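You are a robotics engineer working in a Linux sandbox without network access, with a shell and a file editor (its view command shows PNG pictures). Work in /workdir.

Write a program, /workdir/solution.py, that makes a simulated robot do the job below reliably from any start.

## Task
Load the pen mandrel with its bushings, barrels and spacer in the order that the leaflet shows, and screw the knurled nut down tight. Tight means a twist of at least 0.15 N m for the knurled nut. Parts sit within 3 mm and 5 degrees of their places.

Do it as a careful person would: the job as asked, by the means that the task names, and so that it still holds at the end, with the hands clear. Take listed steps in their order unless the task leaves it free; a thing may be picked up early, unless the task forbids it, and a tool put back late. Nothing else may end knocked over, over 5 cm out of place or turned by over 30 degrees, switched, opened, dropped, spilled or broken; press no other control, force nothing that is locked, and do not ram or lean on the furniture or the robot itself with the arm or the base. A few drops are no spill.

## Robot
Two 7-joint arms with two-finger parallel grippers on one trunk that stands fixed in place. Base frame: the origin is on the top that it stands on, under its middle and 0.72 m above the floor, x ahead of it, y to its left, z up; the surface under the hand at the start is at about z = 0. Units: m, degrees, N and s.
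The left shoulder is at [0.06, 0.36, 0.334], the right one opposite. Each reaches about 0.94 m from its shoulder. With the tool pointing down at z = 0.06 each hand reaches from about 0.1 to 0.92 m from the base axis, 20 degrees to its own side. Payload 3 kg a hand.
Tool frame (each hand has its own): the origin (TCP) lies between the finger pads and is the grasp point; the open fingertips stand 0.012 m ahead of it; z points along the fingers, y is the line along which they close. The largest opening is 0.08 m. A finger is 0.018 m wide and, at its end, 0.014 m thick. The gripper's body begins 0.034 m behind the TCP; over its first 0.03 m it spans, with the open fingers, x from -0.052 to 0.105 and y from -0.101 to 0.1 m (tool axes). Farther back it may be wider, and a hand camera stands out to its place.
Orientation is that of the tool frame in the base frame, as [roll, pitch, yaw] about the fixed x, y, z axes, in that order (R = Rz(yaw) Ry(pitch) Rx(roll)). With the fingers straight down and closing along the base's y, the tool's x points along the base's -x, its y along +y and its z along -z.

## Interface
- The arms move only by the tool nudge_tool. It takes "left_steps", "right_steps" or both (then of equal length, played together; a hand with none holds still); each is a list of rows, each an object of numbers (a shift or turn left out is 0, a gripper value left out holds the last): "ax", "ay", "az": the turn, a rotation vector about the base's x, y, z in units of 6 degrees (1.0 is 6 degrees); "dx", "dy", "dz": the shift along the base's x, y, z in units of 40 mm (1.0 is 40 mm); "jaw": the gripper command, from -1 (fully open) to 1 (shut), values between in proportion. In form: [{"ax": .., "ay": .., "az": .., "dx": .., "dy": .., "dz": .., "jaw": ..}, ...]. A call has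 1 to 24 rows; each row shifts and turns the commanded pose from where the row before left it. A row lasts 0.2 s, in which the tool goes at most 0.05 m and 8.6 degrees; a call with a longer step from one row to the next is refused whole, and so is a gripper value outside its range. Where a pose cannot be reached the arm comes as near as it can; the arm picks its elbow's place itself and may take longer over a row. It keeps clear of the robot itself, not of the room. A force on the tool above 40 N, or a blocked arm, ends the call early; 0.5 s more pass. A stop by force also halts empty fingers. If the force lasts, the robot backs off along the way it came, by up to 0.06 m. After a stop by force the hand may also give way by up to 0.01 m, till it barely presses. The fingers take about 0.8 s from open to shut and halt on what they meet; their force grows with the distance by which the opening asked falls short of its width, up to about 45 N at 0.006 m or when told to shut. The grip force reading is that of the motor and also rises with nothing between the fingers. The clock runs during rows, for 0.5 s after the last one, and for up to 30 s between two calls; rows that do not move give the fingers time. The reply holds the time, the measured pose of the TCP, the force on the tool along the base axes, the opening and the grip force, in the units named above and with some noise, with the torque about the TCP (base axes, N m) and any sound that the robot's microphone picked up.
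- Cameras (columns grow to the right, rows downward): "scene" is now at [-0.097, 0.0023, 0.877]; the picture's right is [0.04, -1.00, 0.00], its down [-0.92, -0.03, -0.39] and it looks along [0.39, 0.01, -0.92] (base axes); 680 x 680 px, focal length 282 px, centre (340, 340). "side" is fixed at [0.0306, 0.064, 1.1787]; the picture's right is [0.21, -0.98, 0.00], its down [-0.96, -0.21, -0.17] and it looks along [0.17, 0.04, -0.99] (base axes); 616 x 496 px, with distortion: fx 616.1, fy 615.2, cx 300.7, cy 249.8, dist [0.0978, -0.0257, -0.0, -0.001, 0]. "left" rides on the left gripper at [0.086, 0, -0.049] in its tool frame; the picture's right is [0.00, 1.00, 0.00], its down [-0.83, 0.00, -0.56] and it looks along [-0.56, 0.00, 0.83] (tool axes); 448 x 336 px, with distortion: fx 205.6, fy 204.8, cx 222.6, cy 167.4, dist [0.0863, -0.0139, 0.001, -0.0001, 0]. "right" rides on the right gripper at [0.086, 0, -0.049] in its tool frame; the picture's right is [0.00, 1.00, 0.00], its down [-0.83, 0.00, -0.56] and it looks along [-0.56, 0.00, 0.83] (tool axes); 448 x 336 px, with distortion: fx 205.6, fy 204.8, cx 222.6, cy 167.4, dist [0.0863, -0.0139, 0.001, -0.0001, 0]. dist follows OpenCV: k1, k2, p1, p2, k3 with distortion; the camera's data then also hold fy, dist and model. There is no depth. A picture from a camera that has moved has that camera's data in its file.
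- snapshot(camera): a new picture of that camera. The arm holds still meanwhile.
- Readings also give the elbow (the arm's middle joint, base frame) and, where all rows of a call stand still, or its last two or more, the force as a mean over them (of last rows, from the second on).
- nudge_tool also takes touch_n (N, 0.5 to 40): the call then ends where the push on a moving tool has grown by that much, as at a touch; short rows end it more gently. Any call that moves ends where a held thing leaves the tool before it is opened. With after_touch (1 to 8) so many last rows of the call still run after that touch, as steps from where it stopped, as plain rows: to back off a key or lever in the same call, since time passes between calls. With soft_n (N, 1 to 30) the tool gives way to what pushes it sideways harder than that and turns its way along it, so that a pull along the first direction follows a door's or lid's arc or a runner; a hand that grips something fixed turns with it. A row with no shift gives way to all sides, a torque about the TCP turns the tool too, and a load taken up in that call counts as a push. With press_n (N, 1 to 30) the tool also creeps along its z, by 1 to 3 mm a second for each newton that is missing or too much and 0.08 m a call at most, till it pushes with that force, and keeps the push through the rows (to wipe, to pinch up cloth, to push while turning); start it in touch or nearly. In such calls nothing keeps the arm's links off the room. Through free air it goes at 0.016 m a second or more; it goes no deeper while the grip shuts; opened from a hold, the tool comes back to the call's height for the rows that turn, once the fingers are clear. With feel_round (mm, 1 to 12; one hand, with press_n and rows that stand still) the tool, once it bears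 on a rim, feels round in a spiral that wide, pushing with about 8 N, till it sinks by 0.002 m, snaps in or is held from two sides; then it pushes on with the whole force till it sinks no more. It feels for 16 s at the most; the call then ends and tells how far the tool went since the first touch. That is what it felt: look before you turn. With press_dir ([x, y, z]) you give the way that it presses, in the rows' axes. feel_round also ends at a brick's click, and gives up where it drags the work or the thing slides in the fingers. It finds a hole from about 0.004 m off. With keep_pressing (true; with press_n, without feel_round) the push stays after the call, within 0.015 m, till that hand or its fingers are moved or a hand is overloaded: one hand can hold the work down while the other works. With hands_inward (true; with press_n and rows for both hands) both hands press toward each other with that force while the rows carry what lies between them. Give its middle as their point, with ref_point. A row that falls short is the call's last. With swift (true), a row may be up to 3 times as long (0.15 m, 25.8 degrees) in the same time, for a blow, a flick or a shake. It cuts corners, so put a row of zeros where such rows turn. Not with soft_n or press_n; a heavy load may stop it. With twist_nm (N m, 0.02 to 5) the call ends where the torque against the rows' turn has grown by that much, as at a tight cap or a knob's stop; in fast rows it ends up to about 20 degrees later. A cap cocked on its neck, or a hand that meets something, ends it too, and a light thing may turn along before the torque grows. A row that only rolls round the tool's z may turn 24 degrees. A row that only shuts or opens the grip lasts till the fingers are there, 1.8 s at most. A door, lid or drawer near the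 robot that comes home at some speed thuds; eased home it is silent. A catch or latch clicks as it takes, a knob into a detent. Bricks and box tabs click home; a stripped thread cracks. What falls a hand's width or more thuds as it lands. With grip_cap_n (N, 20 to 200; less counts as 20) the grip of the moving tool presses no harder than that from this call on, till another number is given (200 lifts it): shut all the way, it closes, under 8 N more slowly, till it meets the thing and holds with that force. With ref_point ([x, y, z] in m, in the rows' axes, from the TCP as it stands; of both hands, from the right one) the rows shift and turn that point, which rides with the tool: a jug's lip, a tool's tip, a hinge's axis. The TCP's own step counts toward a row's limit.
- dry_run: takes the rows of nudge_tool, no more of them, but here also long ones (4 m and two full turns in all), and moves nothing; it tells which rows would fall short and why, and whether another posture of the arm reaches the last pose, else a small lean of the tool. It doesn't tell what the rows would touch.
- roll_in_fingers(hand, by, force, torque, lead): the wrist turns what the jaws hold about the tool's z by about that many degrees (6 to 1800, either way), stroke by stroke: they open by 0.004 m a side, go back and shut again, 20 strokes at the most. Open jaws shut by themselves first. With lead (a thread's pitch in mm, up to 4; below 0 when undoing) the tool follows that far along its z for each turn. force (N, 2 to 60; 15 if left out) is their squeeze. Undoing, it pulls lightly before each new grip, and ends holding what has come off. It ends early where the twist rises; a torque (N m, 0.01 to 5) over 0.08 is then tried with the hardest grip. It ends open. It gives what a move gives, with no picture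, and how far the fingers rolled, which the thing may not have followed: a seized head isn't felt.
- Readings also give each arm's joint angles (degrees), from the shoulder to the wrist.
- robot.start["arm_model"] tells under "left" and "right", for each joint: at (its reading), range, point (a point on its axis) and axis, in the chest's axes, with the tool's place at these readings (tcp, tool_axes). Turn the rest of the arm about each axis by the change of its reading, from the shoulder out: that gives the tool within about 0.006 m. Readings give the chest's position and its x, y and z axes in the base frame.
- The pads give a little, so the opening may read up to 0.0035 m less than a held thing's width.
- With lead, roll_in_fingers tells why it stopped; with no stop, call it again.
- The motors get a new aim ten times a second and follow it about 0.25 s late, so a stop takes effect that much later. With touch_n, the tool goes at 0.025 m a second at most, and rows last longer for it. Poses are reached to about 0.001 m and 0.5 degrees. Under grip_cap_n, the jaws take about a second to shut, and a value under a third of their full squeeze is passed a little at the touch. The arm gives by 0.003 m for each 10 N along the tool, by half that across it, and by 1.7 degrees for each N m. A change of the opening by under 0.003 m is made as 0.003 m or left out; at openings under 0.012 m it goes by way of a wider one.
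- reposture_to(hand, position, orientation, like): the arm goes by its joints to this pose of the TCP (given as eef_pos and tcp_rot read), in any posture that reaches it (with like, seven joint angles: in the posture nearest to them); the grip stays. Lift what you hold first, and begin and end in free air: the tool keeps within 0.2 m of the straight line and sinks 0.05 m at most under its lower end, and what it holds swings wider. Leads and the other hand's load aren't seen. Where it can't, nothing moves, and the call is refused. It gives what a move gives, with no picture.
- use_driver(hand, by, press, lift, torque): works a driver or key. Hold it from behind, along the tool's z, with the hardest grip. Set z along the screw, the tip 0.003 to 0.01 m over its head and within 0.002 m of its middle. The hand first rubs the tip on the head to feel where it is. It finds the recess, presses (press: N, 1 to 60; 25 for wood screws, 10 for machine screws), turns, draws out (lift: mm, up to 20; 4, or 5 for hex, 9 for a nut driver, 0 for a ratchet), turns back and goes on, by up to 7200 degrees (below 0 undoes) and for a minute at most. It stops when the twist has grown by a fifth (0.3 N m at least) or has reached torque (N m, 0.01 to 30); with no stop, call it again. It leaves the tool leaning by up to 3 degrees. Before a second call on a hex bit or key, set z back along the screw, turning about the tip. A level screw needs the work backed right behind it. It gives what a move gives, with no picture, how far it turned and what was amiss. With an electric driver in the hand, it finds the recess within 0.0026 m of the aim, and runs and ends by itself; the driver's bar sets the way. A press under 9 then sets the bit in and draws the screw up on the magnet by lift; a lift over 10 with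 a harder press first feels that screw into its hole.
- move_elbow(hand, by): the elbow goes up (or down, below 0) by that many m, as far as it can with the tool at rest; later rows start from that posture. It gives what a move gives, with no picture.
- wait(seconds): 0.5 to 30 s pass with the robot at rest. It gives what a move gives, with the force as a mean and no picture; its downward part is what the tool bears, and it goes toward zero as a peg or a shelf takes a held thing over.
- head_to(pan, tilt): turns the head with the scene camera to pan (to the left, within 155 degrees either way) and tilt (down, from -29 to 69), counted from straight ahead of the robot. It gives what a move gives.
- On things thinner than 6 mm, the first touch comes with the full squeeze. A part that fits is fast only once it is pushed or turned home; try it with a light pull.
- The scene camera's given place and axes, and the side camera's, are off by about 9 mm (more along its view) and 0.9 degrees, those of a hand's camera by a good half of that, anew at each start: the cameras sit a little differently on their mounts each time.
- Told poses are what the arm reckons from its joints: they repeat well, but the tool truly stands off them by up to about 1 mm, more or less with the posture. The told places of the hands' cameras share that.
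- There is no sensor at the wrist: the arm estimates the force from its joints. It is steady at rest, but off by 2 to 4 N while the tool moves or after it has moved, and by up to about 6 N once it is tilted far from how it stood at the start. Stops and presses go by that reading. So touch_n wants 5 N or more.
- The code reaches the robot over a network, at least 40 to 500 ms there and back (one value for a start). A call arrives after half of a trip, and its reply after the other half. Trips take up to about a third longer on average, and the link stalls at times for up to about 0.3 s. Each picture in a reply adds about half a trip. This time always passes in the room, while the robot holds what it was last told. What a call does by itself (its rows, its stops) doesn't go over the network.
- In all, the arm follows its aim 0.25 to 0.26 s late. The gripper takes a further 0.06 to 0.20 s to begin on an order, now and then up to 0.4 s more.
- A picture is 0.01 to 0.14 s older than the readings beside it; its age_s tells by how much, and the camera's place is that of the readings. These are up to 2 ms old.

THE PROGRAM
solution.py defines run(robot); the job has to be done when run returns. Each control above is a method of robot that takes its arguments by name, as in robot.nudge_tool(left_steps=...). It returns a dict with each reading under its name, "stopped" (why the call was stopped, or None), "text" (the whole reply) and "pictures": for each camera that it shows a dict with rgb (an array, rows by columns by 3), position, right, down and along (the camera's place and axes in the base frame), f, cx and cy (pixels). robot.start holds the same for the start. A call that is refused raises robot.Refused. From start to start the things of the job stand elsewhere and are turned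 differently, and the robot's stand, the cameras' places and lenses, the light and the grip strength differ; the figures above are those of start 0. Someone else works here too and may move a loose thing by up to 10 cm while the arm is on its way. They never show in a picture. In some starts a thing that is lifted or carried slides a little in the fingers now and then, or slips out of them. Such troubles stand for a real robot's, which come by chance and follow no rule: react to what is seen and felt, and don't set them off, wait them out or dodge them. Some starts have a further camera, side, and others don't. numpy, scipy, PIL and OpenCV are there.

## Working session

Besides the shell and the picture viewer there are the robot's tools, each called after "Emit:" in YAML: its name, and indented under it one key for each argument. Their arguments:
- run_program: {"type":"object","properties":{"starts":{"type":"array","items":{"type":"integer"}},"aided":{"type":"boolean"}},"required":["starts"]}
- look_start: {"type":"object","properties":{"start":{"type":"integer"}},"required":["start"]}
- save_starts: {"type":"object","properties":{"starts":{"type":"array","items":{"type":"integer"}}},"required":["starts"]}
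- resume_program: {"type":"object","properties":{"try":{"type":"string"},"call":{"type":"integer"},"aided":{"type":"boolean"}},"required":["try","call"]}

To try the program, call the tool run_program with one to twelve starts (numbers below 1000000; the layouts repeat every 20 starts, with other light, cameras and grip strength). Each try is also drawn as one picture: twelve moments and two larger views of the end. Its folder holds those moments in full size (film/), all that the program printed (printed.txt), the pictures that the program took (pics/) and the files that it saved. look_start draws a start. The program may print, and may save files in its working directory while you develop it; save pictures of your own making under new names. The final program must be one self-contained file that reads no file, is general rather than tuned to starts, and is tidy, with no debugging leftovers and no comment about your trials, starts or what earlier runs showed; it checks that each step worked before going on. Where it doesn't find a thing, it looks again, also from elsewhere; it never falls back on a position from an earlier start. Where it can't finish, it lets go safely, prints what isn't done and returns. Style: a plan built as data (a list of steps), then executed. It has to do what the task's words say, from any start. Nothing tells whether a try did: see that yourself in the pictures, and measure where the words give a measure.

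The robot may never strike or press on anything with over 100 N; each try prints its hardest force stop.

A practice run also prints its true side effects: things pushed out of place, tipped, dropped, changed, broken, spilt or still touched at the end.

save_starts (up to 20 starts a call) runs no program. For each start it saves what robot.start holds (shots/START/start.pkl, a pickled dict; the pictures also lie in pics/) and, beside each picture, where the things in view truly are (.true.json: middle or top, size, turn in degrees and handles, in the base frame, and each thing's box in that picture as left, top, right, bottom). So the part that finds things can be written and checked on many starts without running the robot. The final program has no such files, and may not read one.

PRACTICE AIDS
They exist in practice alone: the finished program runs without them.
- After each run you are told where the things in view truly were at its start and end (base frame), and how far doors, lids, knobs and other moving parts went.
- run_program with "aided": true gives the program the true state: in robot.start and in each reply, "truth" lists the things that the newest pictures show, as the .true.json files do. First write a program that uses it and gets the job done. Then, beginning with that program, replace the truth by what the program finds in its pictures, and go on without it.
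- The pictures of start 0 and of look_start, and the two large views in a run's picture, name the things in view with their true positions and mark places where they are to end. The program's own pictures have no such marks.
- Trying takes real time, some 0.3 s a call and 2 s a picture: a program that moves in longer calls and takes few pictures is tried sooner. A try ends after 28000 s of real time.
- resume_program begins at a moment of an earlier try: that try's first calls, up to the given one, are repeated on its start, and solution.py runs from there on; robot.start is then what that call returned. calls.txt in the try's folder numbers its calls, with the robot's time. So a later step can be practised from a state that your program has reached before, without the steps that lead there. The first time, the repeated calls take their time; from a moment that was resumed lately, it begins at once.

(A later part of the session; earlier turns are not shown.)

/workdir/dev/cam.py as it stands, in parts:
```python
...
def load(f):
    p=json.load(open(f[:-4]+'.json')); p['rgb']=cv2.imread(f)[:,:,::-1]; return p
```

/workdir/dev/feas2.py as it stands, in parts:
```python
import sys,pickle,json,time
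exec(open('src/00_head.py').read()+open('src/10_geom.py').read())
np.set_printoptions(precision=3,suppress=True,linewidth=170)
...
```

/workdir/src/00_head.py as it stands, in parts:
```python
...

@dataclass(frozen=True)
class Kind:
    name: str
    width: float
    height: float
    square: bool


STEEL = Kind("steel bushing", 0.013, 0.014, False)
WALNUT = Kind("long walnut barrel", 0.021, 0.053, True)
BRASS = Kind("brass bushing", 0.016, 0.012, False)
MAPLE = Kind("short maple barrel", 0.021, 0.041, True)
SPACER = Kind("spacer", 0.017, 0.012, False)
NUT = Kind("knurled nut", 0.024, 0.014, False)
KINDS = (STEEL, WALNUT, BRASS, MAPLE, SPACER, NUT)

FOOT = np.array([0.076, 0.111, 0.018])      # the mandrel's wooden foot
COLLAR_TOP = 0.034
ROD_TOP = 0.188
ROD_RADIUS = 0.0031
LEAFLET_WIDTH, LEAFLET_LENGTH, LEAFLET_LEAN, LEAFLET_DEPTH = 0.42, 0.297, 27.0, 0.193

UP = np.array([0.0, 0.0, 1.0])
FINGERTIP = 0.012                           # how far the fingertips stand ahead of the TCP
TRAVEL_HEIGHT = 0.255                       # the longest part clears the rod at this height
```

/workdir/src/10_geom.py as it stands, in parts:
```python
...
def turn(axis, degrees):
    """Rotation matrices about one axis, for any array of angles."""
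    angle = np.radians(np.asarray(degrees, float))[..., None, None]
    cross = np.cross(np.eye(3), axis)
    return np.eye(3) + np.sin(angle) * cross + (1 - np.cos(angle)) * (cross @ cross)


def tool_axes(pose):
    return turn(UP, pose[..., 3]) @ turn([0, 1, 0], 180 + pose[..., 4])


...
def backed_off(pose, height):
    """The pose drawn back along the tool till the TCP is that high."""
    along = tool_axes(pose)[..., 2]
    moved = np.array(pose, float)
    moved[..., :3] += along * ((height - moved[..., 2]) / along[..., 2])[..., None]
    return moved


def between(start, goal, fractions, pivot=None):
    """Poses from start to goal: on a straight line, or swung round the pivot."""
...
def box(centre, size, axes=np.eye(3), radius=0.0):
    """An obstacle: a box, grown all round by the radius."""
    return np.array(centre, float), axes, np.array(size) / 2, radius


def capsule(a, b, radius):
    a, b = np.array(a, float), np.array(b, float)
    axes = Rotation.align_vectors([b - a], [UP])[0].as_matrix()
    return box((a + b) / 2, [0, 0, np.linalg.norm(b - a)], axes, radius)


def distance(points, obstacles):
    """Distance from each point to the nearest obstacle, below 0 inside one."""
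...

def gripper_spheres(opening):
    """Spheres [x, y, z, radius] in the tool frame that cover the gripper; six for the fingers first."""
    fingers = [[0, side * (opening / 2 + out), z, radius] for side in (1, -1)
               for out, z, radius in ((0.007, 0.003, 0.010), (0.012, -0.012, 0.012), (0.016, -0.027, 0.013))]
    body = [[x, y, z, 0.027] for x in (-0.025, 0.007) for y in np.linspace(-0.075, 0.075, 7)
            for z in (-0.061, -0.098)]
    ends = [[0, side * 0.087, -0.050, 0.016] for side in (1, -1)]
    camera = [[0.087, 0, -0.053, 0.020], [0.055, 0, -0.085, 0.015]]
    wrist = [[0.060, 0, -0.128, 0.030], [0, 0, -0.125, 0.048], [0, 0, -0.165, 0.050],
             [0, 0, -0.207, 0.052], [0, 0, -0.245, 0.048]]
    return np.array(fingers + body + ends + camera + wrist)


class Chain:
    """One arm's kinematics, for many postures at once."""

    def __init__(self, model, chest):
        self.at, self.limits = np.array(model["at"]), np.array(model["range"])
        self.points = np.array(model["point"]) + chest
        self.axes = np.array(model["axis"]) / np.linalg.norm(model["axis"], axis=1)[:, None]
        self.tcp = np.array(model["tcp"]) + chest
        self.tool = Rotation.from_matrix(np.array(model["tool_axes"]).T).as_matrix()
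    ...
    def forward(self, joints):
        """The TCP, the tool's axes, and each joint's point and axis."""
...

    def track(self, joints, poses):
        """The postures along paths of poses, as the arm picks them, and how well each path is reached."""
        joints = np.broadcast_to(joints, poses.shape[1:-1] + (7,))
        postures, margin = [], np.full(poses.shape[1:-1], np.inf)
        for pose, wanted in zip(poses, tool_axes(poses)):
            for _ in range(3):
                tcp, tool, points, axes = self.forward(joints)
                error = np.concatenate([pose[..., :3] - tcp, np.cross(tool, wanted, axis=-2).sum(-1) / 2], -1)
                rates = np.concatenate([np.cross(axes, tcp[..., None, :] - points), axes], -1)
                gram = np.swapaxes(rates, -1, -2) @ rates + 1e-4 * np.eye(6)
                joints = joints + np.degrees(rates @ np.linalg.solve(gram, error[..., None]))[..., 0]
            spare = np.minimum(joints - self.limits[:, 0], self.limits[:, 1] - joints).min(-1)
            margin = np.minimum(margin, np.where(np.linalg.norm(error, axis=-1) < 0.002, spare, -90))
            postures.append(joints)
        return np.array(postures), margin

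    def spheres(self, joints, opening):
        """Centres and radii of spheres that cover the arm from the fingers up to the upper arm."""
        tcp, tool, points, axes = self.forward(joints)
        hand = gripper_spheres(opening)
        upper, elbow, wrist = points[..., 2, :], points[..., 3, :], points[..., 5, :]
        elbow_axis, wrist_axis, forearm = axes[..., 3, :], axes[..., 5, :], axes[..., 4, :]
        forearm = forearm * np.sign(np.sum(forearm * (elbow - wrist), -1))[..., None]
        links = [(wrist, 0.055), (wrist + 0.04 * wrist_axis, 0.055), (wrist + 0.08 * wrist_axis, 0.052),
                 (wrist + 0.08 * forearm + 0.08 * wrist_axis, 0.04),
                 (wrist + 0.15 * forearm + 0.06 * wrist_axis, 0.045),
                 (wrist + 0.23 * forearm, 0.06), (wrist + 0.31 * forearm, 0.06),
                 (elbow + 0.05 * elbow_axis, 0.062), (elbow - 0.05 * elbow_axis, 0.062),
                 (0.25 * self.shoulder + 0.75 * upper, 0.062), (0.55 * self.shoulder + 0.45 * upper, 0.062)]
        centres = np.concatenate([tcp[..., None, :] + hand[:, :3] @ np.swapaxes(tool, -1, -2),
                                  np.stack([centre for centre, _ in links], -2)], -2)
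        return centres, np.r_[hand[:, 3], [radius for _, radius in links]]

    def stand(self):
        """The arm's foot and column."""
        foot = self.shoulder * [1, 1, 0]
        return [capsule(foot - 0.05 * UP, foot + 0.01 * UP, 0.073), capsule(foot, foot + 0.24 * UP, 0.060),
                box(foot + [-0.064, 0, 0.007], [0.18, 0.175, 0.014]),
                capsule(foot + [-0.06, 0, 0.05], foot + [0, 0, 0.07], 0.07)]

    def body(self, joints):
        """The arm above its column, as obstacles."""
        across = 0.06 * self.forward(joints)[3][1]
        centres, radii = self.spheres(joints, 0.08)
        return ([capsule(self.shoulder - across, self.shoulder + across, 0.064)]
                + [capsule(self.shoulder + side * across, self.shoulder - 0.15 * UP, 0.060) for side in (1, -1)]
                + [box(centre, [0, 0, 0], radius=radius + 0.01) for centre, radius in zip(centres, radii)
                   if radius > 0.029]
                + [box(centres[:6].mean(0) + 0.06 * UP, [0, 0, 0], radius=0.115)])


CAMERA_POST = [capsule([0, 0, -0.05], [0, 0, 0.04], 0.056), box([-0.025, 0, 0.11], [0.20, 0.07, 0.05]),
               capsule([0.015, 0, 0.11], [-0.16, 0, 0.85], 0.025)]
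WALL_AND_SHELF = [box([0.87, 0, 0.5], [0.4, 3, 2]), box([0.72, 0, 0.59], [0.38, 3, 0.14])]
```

View /workdir/dev/m0.png

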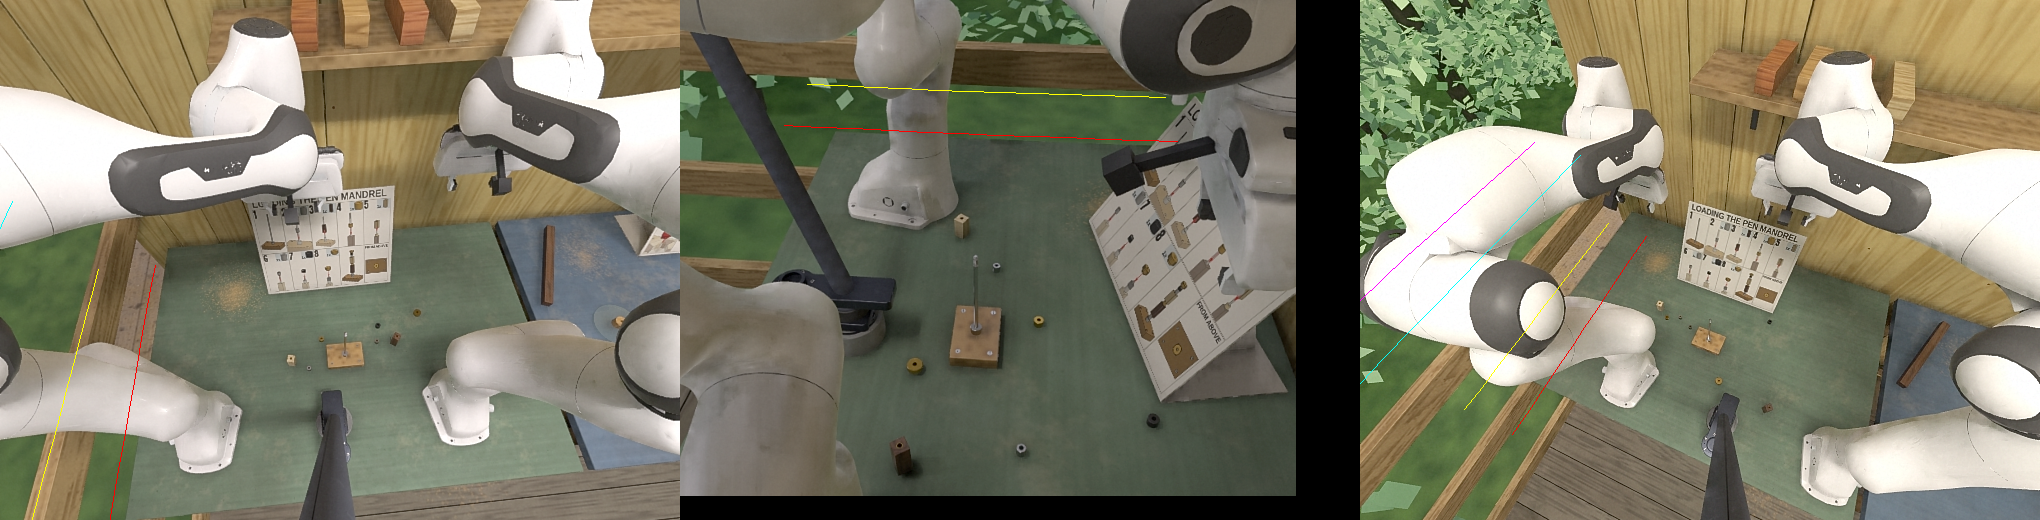

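```bash
cd /workdir; python3 - <<'E'
s=open('src/10_geom.py').read()
a=s.index('def gripper_spheres'); b=s.index('class Chain')
s=s[:a]+'''def gripper_spheres(opening):
    """Spheres [x, y, z, radius] in the tool frame that cover the hand; the fingers' six come first."""
    fingers = [[0, side * (opening / 2 + out), z, radius] for side in (1, -1)
               for out, z, radius in ((0.007, 0.003, 0.010), (0.012, -0.012, 0.012), (0.016, -0.027, 0.013))]
    body = ([[0, y, -0.055, 0.023] for y in np.linspace(-0.082, 0.082, 11)]
            + [[0, y, -0.087, 0.031] for y in np.linspace(-0.074, 0.074, 7)])
    back = [[-0.037, y, z, 0.018] for y in (-0.009, 0.009) for z in (-0.059, -0.078)]
    camera = [[0.092, 0, -0.066, 0.020], [0.062, 0, -0.088, 0.014], [0.038, 0, -0.100, 0.015]]
    wrist = [[0, 0.058, -0.125, 0.036], [0, -0.070, -0.112, 0.022], [0, 0, -0.130, 0.046],
             [0, 0, -0.165, 0.048], [0, 0, -0.207, 0.052], [0, 0, -0.245, 0.048]]
    return np.array(fingers + body + back + camera + wrist)


def clearance(centres, radii, obstacles):
    """The least gap between an arm's spheres and the obstacles or, fingers aside, the bench."""
    return np.minimum((distance(centres, obstacles) - radii).min(-1), (centres[..., 2] - radii)[..., 6:].min(-1))


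'''+s[b:]
a=s.index('    def track'); b=s.index('    def spheres')
s=s[:a]+'''    def track(self, joints, poses, swivel=0.0):
        """The postures along paths of poses, with the least joint motion as the arm picks them, and
        the degrees that each has to spare at the joints' ends. A swivel, in degrees of joint motion
        for each pose, takes the elbow round the line from shoulder to wrist meanwhile."""
        joints = np.broadcast_to(joints, poses.shape[1:-1] + (7,))
        drift = np.zeros(joints.shape) + [-1, 0, 1, 0, 0, 0, 0]
        postures, spare = [], []
        for pose, wanted in zip(poses, tool_axes(poses)):
            for correction in range(3):
                tcp, tool, points, axes = self.forward(joints)
                error = np.concatenate([pose[..., :3] - tcp, np.cross(tool, wanted, axis=-2).sum(-1) / 2], -1)
                rates = np.concatenate([np.cross(axes, tcp[..., None, :] - points), axes], -1)
                gram = np.swapaxes(rates, -1, -2) @ rates + 1e-4 * np.eye(6)
                joints = joints + np.degrees(rates @ np.linalg.solve(gram, error[..., None]))[..., 0]
                if correction == 0 and np.any(swivel):
                    idle = np.linalg.svd(rates)[0][..., 6]
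                    drift = idle * np.where(np.sum(idle * drift, -1) < 0, -1, 1)[..., None]
                    joints = joints + drift * np.asarray(swivel)[..., None]
            room = np.minimum(joints - self.limits[:, 0], self.limits[:, 1] - joints).min(-1)
            spare.append(np.where(np.linalg.norm(error, axis=-1) < 0.003, room, -90))
            postures.append(joints)
        return np.array(postures), np.array(spare)

'''+s[b:]
s=s.replace('''                + [box(centre, [0, 0, 0], radius=radius + 0.01) for centre, radius in zip(centres, radii)
                   if radius > 0.029]
                + [box(centres[:6].mean(0) + 0.06 * UP, [0, 0, 0], radius=0.115)])''','''                + [box(centre, [0, 0, 0], radius=radius + 0.01) for centre, radius in zip(centres, radii)
                   if radius > 0.039]
                + [box(centres[:6].mean(0) + 0.06 * UP, [0, 0, 0], radius=0.115)])''')
s+='''
@dataclass
class Reach:
    """A way to bring a hand to a pose: across to the hover pose, into a posture, then down."""
    pose: np.ndarray
    hover: np.ndarray
    posture: np.ndarray
    clearance: float
    merit: float


def find_reaches(chain, joints, start, poses, hovers, merits, opening, obstacles):
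    """The ways in which an arm can get to one of these poses untouched, best first."""
    hand = gripper_spheres(opening)
    way_down = between(hovers, poses, np.linspace(0, 1, 13))
    centres = way_down[..., None, :3] + hand[:, :3] @ np.swapaxes(tool_axes(way_down), -1, -2)
    room = clearance(centres, hand[:, 3], obstacles).min(0)
    order = np.argsort(-(merits + worth(room)))
    order = order[room[order] > LEAST_CLEARANCE]
    reaches = []
    for batch in np.array_split(order, 1 + len(order) // 32):
        if len(batch) == 0 or (reaches and reaches[0].merit > merits[batch[0]] + worth(room[batch[0]])):
            break
        across, spare = chain.track(joints, between(start, hovers[batch], np.linspace(0, 1, 19)[1:], chain.shoulder))
        gap = clearance(*chain.spheres(across[2::3], opening), obstacles).min(0)
        usable = (spare.min(0) > JOINT_MARGIN) & (gap > LEAST_CLEARANCE)
        if not usable.any():
            continue
        batch, arrival = batch[usable], across[-1][usable]
        swivelled, spare = chain.track(arrival, np.tile(hovers[batch], (8, 2, 1, 1)), np.array([[-12.0], [12.0]]))
        swivelled, spare = swivelled[1::2], np.minimum.accumulate(spare)[1::2]
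        postures = np.concatenate([arrival[None], swivelled.reshape(8, -1, 7)])
        spare = np.concatenate([np.full((1, len(batch)), 90), spare.reshape(8, -1)])
        down, spare_down = chain.track(postures, np.repeat(way_down[:, None, batch], 9, 1))
        spare = np.minimum(spare, spare_down.min(0))
        gap = clearance(*chain.spheres(down[[0, 3, 6, 8, 10, 11, 12]], opening), obstacles).min(0)
        gap = np.minimum(gap, room[batch])
        merit = (merits[batch] + worth(gap) + 0.3 * np.minimum(spare, 10) - 3
                 - 0.02 * np.abs(postures - arrival).max(-1) - 0.02 * np.abs(postures[..., 4]))
        merit[(spare < JOINT_MARGIN) | (gap < LEAST_CLEARANCE)] = -np.inf
        for column, (row, index) in enumerate(zip(merit.argmax(0), batch)):
            if np.isfinite(merit[row, column]):
                reaches.append(Reach(poses[index], hovers[index], postures[row, column],
                                     gap[row, column], merit[row, column]))
        reaches.sort(key=lambda reach: -reach.merit)
    return reaches


def worth(gap):
    """What a clearance counts for in a reach's merit: much while it is small, nothing more once ample."""
    return np.interp(gap, [0, 0.010, 0.020, 0.035], [-40, -10, -3, 0])

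'''
s=s.replace("CAMERA_POST = [","LEAST_CLEARANCE, JOINT_MARGIN = 0.003, 1.5\nCAMERA_POST = [").replace("box([-0.025, 0, 0.11], [0.20, 0.07, 0.05])","box([-0.028, 0, 0.108], [0.20, 0.066, 0.036])")
open('src/10_geom.py','w').write(s)
E
cat > dev/feas.py <<'E'
import sys,pickle,json,time
exec(open('src/00_head.py').read()+open('src/10_geom.py').read())
np.set_printoptions(precision=3,suppress=True,linewidth=170)
order=[0,1,2,3,4,5,6]; K=[STEEL,WALNUT,BRASS,MAPLE,STEEL,SPACER,NUT]
for s in map(int,sys.argv[1:]):
    d=pickle.load(open(f'shots/{s}/start.pkl','rb')); T=json.load(open(f'shots/{s}/pics/000_scene.true.json'))['things']
    M=np.array({4:[.2,.1],5:[.2,.1],1:[.2,0],3:[.2,0],14:[.2,0],15:[.2,-.05]}.get(s,[.25,.15]))
    C={h:Chain(d['arm_model'][h],np.array(d['chest position'])) for h in ('left','right')}
    park={'left':np.array([.36,.48,.38,20,0]),'right':np.array([.36,-.48,.38,-20,0])}; Q={}
    for h in C:
        Q[h]=C[h].track(np.array([50,-40,-55,145,-30,75,0.]),np.tile(park[h],(6,1)))[0][-1]
    if s==0: print(Q)
    L=[x for x in T if 'leaflet' in x['name']]; L=L[0] if L else dict(centre=[.594,.052 if s==0 else .26,0],yaw=-93)
    Rl=turn(UP,L['yaw']+90); edge=np.r_[L['centre'][:2],0]-Rl[:,0]*.0965; Rf=Rl@turn([0,1,0],27)
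    fixed=CAMERA_POST+WALL_AND_SHELF+C['left'].stand()+C['right'].stand()+[box(edge+Rf@[.03,0,.1485],[.06,.42,.297],Rf,.005),box([*M,.009],FOOT),capsule([*M,0],[*M,.185],.004)]
    out=[]; top=COLLAR_TOP; st=[]; t0=time.time()
    for i in order:
        k=K[i]; p=T[i]['centre']
        obs=fixed+[box(T[j]['centre'],[K[j].width]*2+[K[j].height],turn(UP,T[j]['yaw'])) for j in order[i+1:]]+st
        st=st+[box([*M,top+k.height/2],[k.width,k.width,k.height])]; top+=k.height
        res={}
        for h,o in (('left','right'),('right','left')):
            c=C[h]; az=np.degrees(np.arctan2(p[1]-c.shoulder[1],p[0]-c.shoulder[0]))
            yaws=T[i]['yaw']+np.arange(-360,540,90) if k.square else np.arange(-360,360,15.)
            yaws=yaws[abs(yaws-az)<205]; tilts=np.array([0,10,20,30,40,-10,-20,-30,-40])
            Y,Tl=[a.ravel() for a in np.meshgrid(yaws,tilts)]
            z=np.maximum(k.height-.010,.012*np.cos(np.radians(Tl))+.009*abs(np.sin(np.radians(Tl)))+.0015)
            G=np.c_[p[0]+0*Y,p[1]+0*Y,z,Y,Tl]; H=backed_off(G,TRAVEL_HEIGHT)
            r=find_reaches(c,Q[h],park[h],G,H,-.15*abs(Tl)-3*(Tl!=0)-.01*abs(Y-az),k.width+.013,obs+C[o].body(Q[o]))
            res[h]='%d@%d'%(r[0].clearance*1e3,r[0].pose[4]) if r else '-'
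        out.append(f"{res['left']}/{res['right']}")
    print(s,' | '.join(out),'%.1fs'%(time.time()-t0),flush=True)
E
python3 dev/feas.py $(seq 0 19)
```

```text
{'left': array([ 25.77 , -55.498, -36.513, 148.33 , -29.658,  82.281,  27.4  ]), 'right': array([ 25.782, -55.481, -36.523, 148.331, -29.663,  82.262,  27.4  ])}
0 17@30/28@0 | 33@0/34@20 | 46@10/21@-20 | -/6@-10 | 28@0/22@0 | 45@0/45@0 | 35@0/45@0 6.2s
1 28@0/19@0 | 44@0/45@-20 | 23@20/39@0 | 43@30/35@0 | 22@0/22@0 | 36@0/40@20 | 43@-10/45@0 6.0s
2 21@0/19@0 | 32@0/36@0 | 33@0/25@0 | -/- | 37@0/37@0 | 30@0/39@0 | 18@0/32@0 5.3s
3 36@20/38@0 | 36@-10/46@40 | 35@0/38@0 | 27@40/21@-10 | 45@0/45@0 | 20@-20/25@-20 | 14@20/12@10 5.3s
4 26@0/25@0 | 25@20/19@0 | 34@0/30@0 | -/22@0 | 42@0/9@20 | 30@20/25@0 | 35@0/45@0 5.9s
5 13@-10/7@-10 | -/- | 3@40/18@0 | -/16@-20 | 38@0/35@0 | 45@0/42@10 | 21@-10/26@-20 4.7s
6 7@-10/13@0 | 22@0/24@0 | 4@20/18@0 | -/11@0 | 30@20/30@20 | 9@0/22@0 | 38@0/36@0 4.9s
7 38@0/18@-20 | 31@0/49@0 | 41@0/13@-20 | 55@20/19@-10 | 45@0/45@0 | 22@20/28@0 | 36@0/36@0 5.5s
8 10@40/9@0 | 29@0/28@0 | 12@-20/17@-10 | 31@0/8@-10 | 26@0/26@0 | 35@0/45@0 | 34@0/41@0 5.2s
9 31@0/34@0 | 33@0/26@-20 | 18@-10/10@0 | 37@0/- | -/3@-10 | 31@20/16@-10 | 15@0/27@-10 5.3s
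10 42@0/45@0 | 17@20/27@0 | 14@20/13@0 | 46@20/23@-10 | 45@0/40@20 | -/12@20 | 21@0/22@0 5.5s
11 26@10/5@-10 | 28@0/28@10 | 18@30/20@-10 | 62@10/36@-20 | 12@-20/3@10 | 18@0/18@0 | 22@-20/22@-20 5.3s
12 11@0/11@0 | 23@10/33@0 | 26@0/16@0 | 11@-20/21@0 | 35@0/35@0 | 4@-20/26@0 | 27@0/29@-10 5.5s
13 40@20/8@-20 | 47@0/32@-10 | 24@0/- | 22@0/17@0 | 29@0/39@0 | 31@0/29@0 | 19@20/30@0 5.7s
14 -/- | 35@0/14@10 | 40@20/45@0 | 34@0/39@20 | 42@0/32@0 | 26@-20/19@40 | 22@10/20@10 5.5s
15 4@0/17@0 | 38@0/39@20 | 21@0/19@-10 | 38@0/38@0 | 30@0/33@10 | 38@0/41@0 | 43@-10/43@0 5.7s
16 -/- | 40@0/- | 31@0/35@0 | -/- | 9@0/9@0 | 43@0/45@0 | 29@0/20@0 5.2s
17 -/16@0 | 25@0/- | 33@0/5@-20 | 55@20/16@-10 | 25@0/24@0 | 38@0/45@0 | 45@0/35@0 5.5s
18 30@0/30@0 | 42@0/42@0 | 8@30/4@0 | 62@10/19@-20 | 45@0/36@0 | 22@0/31@-10 | 45@0/45@0 6.0s
19 24@0/24@0 | 31@0/31@10 | 40@0/36@0 | 26@0/33@-10 | -/24@0 | 37@0/37@0 | 45@0/38@0 6.6s
```

```bash
cd /workdir; ls; ls dev src runs; cat src/00_head.py; cat src/10_geom.py
```

```text
dev
pics
runs
shots
solution.py
src
start0
dev:
base.py
bases.pkl
cal.py
cal2.py
cam.py
e1.py
e2.py
e3.py
e4.py
feas.py
feas2.py
findbase.py
geo.py
kin.py
leaf.py
m0.png
m1.png
montage.py
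mount0_left.npy
mount0_right.npy
mount1_left.npy
mount1_right.npy
rodlook.py
show.py

runs:
002_start0
003_start0
004_start0
005_start19

src:
00_head.py
10_geom.py
"""Load the pen mandrel in the leaflet's order and screw the knurled nut down tight.

Lengths are in metres and angles in degrees. A pose is [x, y, z, yaw, tilt]: the place of the
TCP, the heading of the hand's camera, and the lean of the tool about the line along which the
fingers close (0 is straight down, above 0 the camera's side rises).
"""

from dataclasses import dataclass, field

import cv2
import numpy as np
from scipy.ndimage import gaussian_filter1d, map_coordinates, maximum_filter, uniform_filter1d
from scipy.optimize import least_squares
from scipy.spatial.transform import Rotation


# ------------------------------------------------------------------------------------------
# The things of the job
# ------------------------------------------------------------------------------------------

@dataclass(frozen=True)
class Kind:
    name: str
    width: float
    height: float
    square: bool


STEEL = Kind("steel bushing", 0.013, 0.014, False)
WALNUT = Kind("long walnut barrel", 0.021, 0.053, True)
BRASS = Kind("brass bushing", 0.016, 0.012, False)
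MAPLE = Kind("short maple barrel", 0.021, 0.041, True)
SPACER = Kind("spacer", 0.017, 0.012, False)
NUT = Kind("knurled nut", 0.024, 0.014, False)
KINDS = (STEEL, WALNUT, BRASS, MAPLE, SPACER, NUT)

FOOT = np.array([0.076, 0.111, 0.018])      # the mandrel's wooden foot
COLLAR_TOP = 0.034
ROD_TOP = 0.188
ROD_RADIUS = 0.0031
LEAFLET_WIDTH, LEAFLET_LENGTH, LEAFLET_LEAN, LEAFLET_DEPTH = 0.42, 0.297, 27.0, 0.193

UP = np.array([0.0, 0.0, 1.0])
FINGERTIP = 0.012                           # how far the fingertips stand ahead of the TCP
TRAVEL_HEIGHT = 0.255                       # the longest part clears the rod at this height


# ------------------------------------------------------------------------------------------
# Geometry: poses, the arms' chains and what they must keep clear of
# ------------------------------------------------------------------------------------------

def turn(axis, degrees):
    """Rotation matrices about one axis, for any array of angles."""
    angle = np.radians(np.asarray(degrees, float))[..., None, None]
    cross = np.cross(np.eye(3), axis)
    return np.eye(3) + np.sin(angle) * cross + (1 - np.cos(angle)) * (cross @ cross)


def tool_axes(pose):
    return turn(UP, pose[..., 3]) @ turn([0, 1, 0], 180 + pose[..., 4])


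def heading(degrees):
    return turn(UP, degrees)[..., 0]


def wrap(degrees, period=360):
    return (degrees + period / 2) % period - period / 2


def raised(pose, by):
    return pose + np.multiply.outer(by, [0, 0, 1, 0, 0])


def backed_off(pose, height):
    """The pose drawn back along the tool till the TCP is that high."""
    along = tool_axes(pose)[..., 2]
    moved = np.array(pose, float)
    moved[..., :3] += along * ((height - moved[..., 2]) / along[..., 2])[..., None]
    return moved


def between(start, goal, fractions, pivot=None):
    """Poses from start to goal: on a straight line, or swung round the pivot."""
    start, goal = np.broadcast_arrays(start, goal)
    poses = start + np.multiply.outer(fractions, goal - start)
    if pivot is not None:
        ends = [np.log((p[..., :2] - pivot[:2]) @ [1, 1j]) for p in (start, goal)]
        arm = np.exp(ends[0] + np.multiply.outer(fractions, ends[1] - ends[0]))
        poses[..., 0], poses[..., 1] = pivot[0] + arm.real, pivot[1] + arm.imag
    return poses


def box(centre, size, axes=np.eye(3), radius=0.0):
    """An obstacle: a box, grown all round by the radius."""
    return np.array(centre, float), axes, np.array(size) / 2, radius


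def capsule(a, b, radius):
    a, b = np.array(a, float), np.array(b, float)
    axes = Rotation.align_vectors([b - a], [UP])[0].as_matrix()
    return box((a + b) / 2, [0, 0, np.linalg.norm(b - a)], axes, radius)


def distance(points, obstacles):
    """Distance from each point to the nearest obstacle, below 0 inside one."""
    points = np.asarray(points)
    nearest = np.full(points.shape[:-1], np.inf)
    for centre, axes, half, radius in obstacles:
        out = np.abs((points - centre) @ axes) - half
        gap = np.linalg.norm(np.maximum(out, 0), axis=-1) + np.minimum(out.max(-1), 0)
        nearest = np.minimum(nearest, gap - radius)
    return nearest


def gripper_spheres(opening):
    """Spheres [x, y, z, radius] in the tool frame that cover the hand; the fingers' six come first."""
    fingers = [[0, side * (opening / 2 + out), z, radius] for side in (1, -1)
               for out, z, radius in ((0.007, 0.003, 0.010), (0.012, -0.012, 0.012), (0.016, -0.027, 0.013))]
    body = ([[0, y, -0.055, 0.023] for y in np.linspace(-0.082, 0.082, 11)]
            + [[0, y, -0.087, 0.031] for y in np.linspace(-0.074, 0.074, 7)])
    back = [[-0.037, y, z, 0.018] for y in (-0.009, 0.009) for z in (-0.059, -0.078)]
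    camera = [[0.092, 0, -0.066, 0.020], [0.062, 0, -0.088, 0.014], [0.038, 0, -0.100, 0.015]]
    wrist = [[0, 0.058, -0.125, 0.036], [0, -0.070, -0.112, 0.022], [0, 0, -0.130, 0.046],
             [0, 0, -0.165, 0.048], [0, 0, -0.207, 0.052], [0, 0, -0.245, 0.048]]
    return np.array(fingers + body + back + camera + wrist)


def clearance(centres, radii, obstacles):
    """The least gap between an arm's spheres and the obstacles or, fingers aside, the bench."""
    return np.minimum((distance(centres, obstacles) - radii).min(-1), (centres[..., 2] - radii)[..., 6:].min(-1))


class Chain:
    """One arm's kinematics, for many postures at once."""

    def __init__(self, model, chest):
        self.at, self.limits = np.array(model["at"]), np.array(model["range"])
        self.points = np.array(model["point"]) + chest
        self.axes = np.array(model["axis"]) / np.linalg.norm(model["axis"], axis=1)[:, None]
        self.tcp = np.array(model["tcp"]) + chest
        self.tool = Rotation.from_matrix(np.array(model["tool_axes"]).T).as_matrix()
        self.shoulder = self.points[0]

    def forward(self, joints):
        """The TCP, the tool's axes, and each joint's point and axis."""
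        rotation = np.broadcast_to(np.eye(3), joints.shape[:-1] + (3, 3))
        shift, points, axes = np.zeros(3), [], []
        for i, (point, axis) in enumerate(zip(self.points, self.axes)):
            points.append(rotation @ point + shift)
            axes.append(rotation @ axis)
            rotation = rotation @ turn(axis, joints[..., i] - self.at[i])
            shift = points[-1] - rotation @ point
        return rotation @ self.tcp + shift, rotation @ self.tool, np.stack(points, -2), np.stack(axes, -2)

    def track(self, joints, poses, swivel=0.0):
        """The postures along paths of poses, with the least joint motion as the arm picks them, and
        the degrees that each has to spare at the joints' ends. A swivel, in degrees of joint motion
        for each pose, takes the elbow round the line from shoulder to wrist meanwhile."""
        joints = np.broadcast_to(joints, poses.shape[1:-1] + (7,))
        drift = np.zeros(joints.shape) + [-1, 0, 1, 0, 0, 0, 0]
        postures, spare = [], []
        for pose, wanted in zip(poses, tool_axes(poses)):
            for correction in range(3):
                tcp, tool, points, axes = self.forward(joints)
                error = np.concatenate([pose[..., :3] - tcp, np.cross(tool, wanted, axis=-2).sum(-1) / 2], -1)
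                rates = np.concatenate([np.cross(axes, tcp[..., None, :] - points), axes], -1)
                gram = np.swapaxes(rates, -1, -2) @ rates + 1e-4 * np.eye(6)
                joints = joints + np.degrees(rates @ np.linalg.solve(gram, error[..., None]))[..., 0]
                if correction == 0 and np.any(swivel):
                    idle = np.linalg.svd(rates)[0][..., 6]
                    drift = idle * np.where(np.sum(idle * drift, -1) < 0, -1, 1)[..., None]
                    joints = joints + drift * np.asarray(swivel)[..., None]
            room = np.minimum(joints - self.limits[:, 0], self.limits[:, 1] - joints).min(-1)
            spare.append(np.where(np.linalg.norm(error, axis=-1) < 0.003, room, -90))
            postures.append(joints)
        return np.array(postures), np.array(spare)

    def spheres(self, joints, opening):
        """Centres and radii of spheres that cover the arm from the fingers up to the upper arm."""
        tcp, tool, points, axes = self.forward(joints)
        hand = gripper_spheres(opening)
        upper, elbow, wrist = points[..., 2, :], points[..., 3, :], points[..., 5, :]
        elbow_axis, wrist_axis, forearm = axes[..., 3, :], axes[..., 5, :], axes[..., 4, :]
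        forearm = forearm * np.sign(np.sum(forearm * (elbow - wrist), -1))[..., None]
        links = [(wrist, 0.055), (wrist + 0.04 * wrist_axis, 0.055), (wrist + 0.08 * wrist_axis, 0.052),
                 (wrist + 0.08 * forearm + 0.08 * wrist_axis, 0.04),
                 (wrist + 0.15 * forearm + 0.06 * wrist_axis, 0.045),
                 (wrist + 0.23 * forearm, 0.06), (wrist + 0.31 * forearm, 0.06),
                 (elbow + 0.05 * elbow_axis, 0.062), (elbow - 0.05 * elbow_axis, 0.062),
                 (0.25 * self.shoulder + 0.75 * upper, 0.062), (0.55 * self.shoulder + 0.45 * upper, 0.062)]
        centres = np.concatenate([tcp[..., None, :] + hand[:, :3] @ np.swapaxes(tool, -1, -2),
                                  np.stack([centre for centre, _ in links], -2)], -2)
        return centres, np.r_[hand[:, 3], [radius for _, radius in links]]

    def stand(self):
        """The arm's foot and column."""
        foot = self.shoulder * [1, 1, 0]
        return [capsule(foot - 0.05 * UP, foot + 0.01 * UP, 0.073), capsule(foot, foot + 0.24 * UP, 0.060),
                box(foot + [-0.064, 0, 0.007], [0.18, 0.175, 0.014]),
                capsule(foot + [-0.06, 0, 0.05], foot + [0, 0, 0.07], 0.07)]

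    def body(self, joints):
        """The arm above its column, as obstacles."""
        across = 0.06 * self.forward(joints)[3][1]
        centres, radii = self.spheres(joints, 0.08)
        return ([capsule(self.shoulder - across, self.shoulder + across, 0.064)]
                + [capsule(self.shoulder + side * across, self.shoulder - 0.15 * UP, 0.060) for side in (1, -1)]
                + [box(centre, [0, 0, 0], radius=radius + 0.01) for centre, radius in zip(centres, radii)
                   if radius > 0.039]
                + [box(centres[:6].mean(0) + 0.06 * UP, [0, 0, 0], radius=0.115)])


LEAST_CLEARANCE, JOINT_MARGIN = 0.003, 1.5
CAMERA_POST = [capsule([0, 0, -0.05], [0, 0, 0.04], 0.056), box([-0.028, 0, 0.108], [0.20, 0.066, 0.036]),
               capsule([0.015, 0, 0.11], [-0.16, 0, 0.85], 0.025)]
WALL_AND_SHELF = [box([0.87, 0, 0.5], [0.4, 3, 2]), box([0.72, 0, 0.59], [0.38, 3, 0.14])]


@dataclass
class Reach:
    """A way to bring a hand to a pose: across to the hover pose, into a posture, then down."""
    pose: np.ndarray
    hover: np.ndarray
    posture: np.ndarray
    clearance: float
    merit: float


def find_reaches(chain, joints, start, poses, hovers, merits, opening, obstacles):
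    """The ways in which an arm can get to one of these poses untouched, best first."""
    hand = gripper_spheres(opening)
    way_down = between(hovers, poses, np.linspace(0, 1, 13))
    centres = way_down[..., None, :3] + hand[:, :3] @ np.swapaxes(tool_axes(way_down), -1, -2)
    room = clearance(centres, hand[:, 3], obstacles).min(0)
    order = np.argsort(-(merits + worth(room)))
    order = order[room[order] > LEAST_CLEARANCE]
    reaches = []
    for batch in np.array_split(order, 1 + len(order) // 32):
        if len(batch) == 0 or (reaches and reaches[0].merit > merits[batch[0]] + worth(room[batch[0]])):
            break
        across, spare = chain.track(joints, between(start, hovers[batch], np.linspace(0, 1, 19)[1:], chain.shoulder))
        gap = clearance(*chain.spheres(across[2::3], opening), obstacles).min(0)
        usable = (spare.min(0) > JOINT_MARGIN) & (gap > LEAST_CLEARANCE)
        if not usable.any():
            continue
        batch, arrival = batch[usable], across[-1][usable]
        swivelled, spare = chain.track(arrival, np.tile(hovers[batch], (8, 2, 1, 1)), np.array([[-12.0], [12.0]]))
        swivelled, spare = swivelled[1::2], np.minimum.accumulate(spare)[1::2]
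        postures = np.concatenate([arrival[None], swivelled.reshape(8, -1, 7)])
        spare = np.concatenate([np.full((1, len(batch)), 90), spare.reshape(8, -1)])
        down, spare_down = chain.track(postures, np.repeat(way_down[:, None, batch], 9, 1))
        spare = np.minimum(spare, spare_down.min(0))
        gap = clearance(*chain.spheres(down[[0, 3, 6, 8, 10, 11, 12]], opening), obstacles).min(0)
        gap = np.minimum(gap, room[batch])
        merit = (merits[batch] + worth(gap) + 0.3 * np.minimum(spare, 10) - 3
                 - 0.02 * np.abs(postures - arrival).max(-1) - 0.02 * np.abs(postures[..., 4]))
        merit[(spare < JOINT_MARGIN) | (gap < LEAST_CLEARANCE)] = -np.inf
        for column, (row, index) in enumerate(zip(merit.argmax(0), batch)):
            if np.isfinite(merit[row, column]):
                reaches.append(Reach(poses[index], hovers[index], postures[row, column],
                                     gap[row, column], merit[row, column]))
        reaches.sort(key=lambda reach: -reach.merit)
    return reaches


def worth(gap):
    """What a clearance counts for in a reach's merit: much while it is small, nothing more once ample."""
    return np.interp(gap, [0, 0.010, 0.020, 0.035], [-40, -10, -3, 0])
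```

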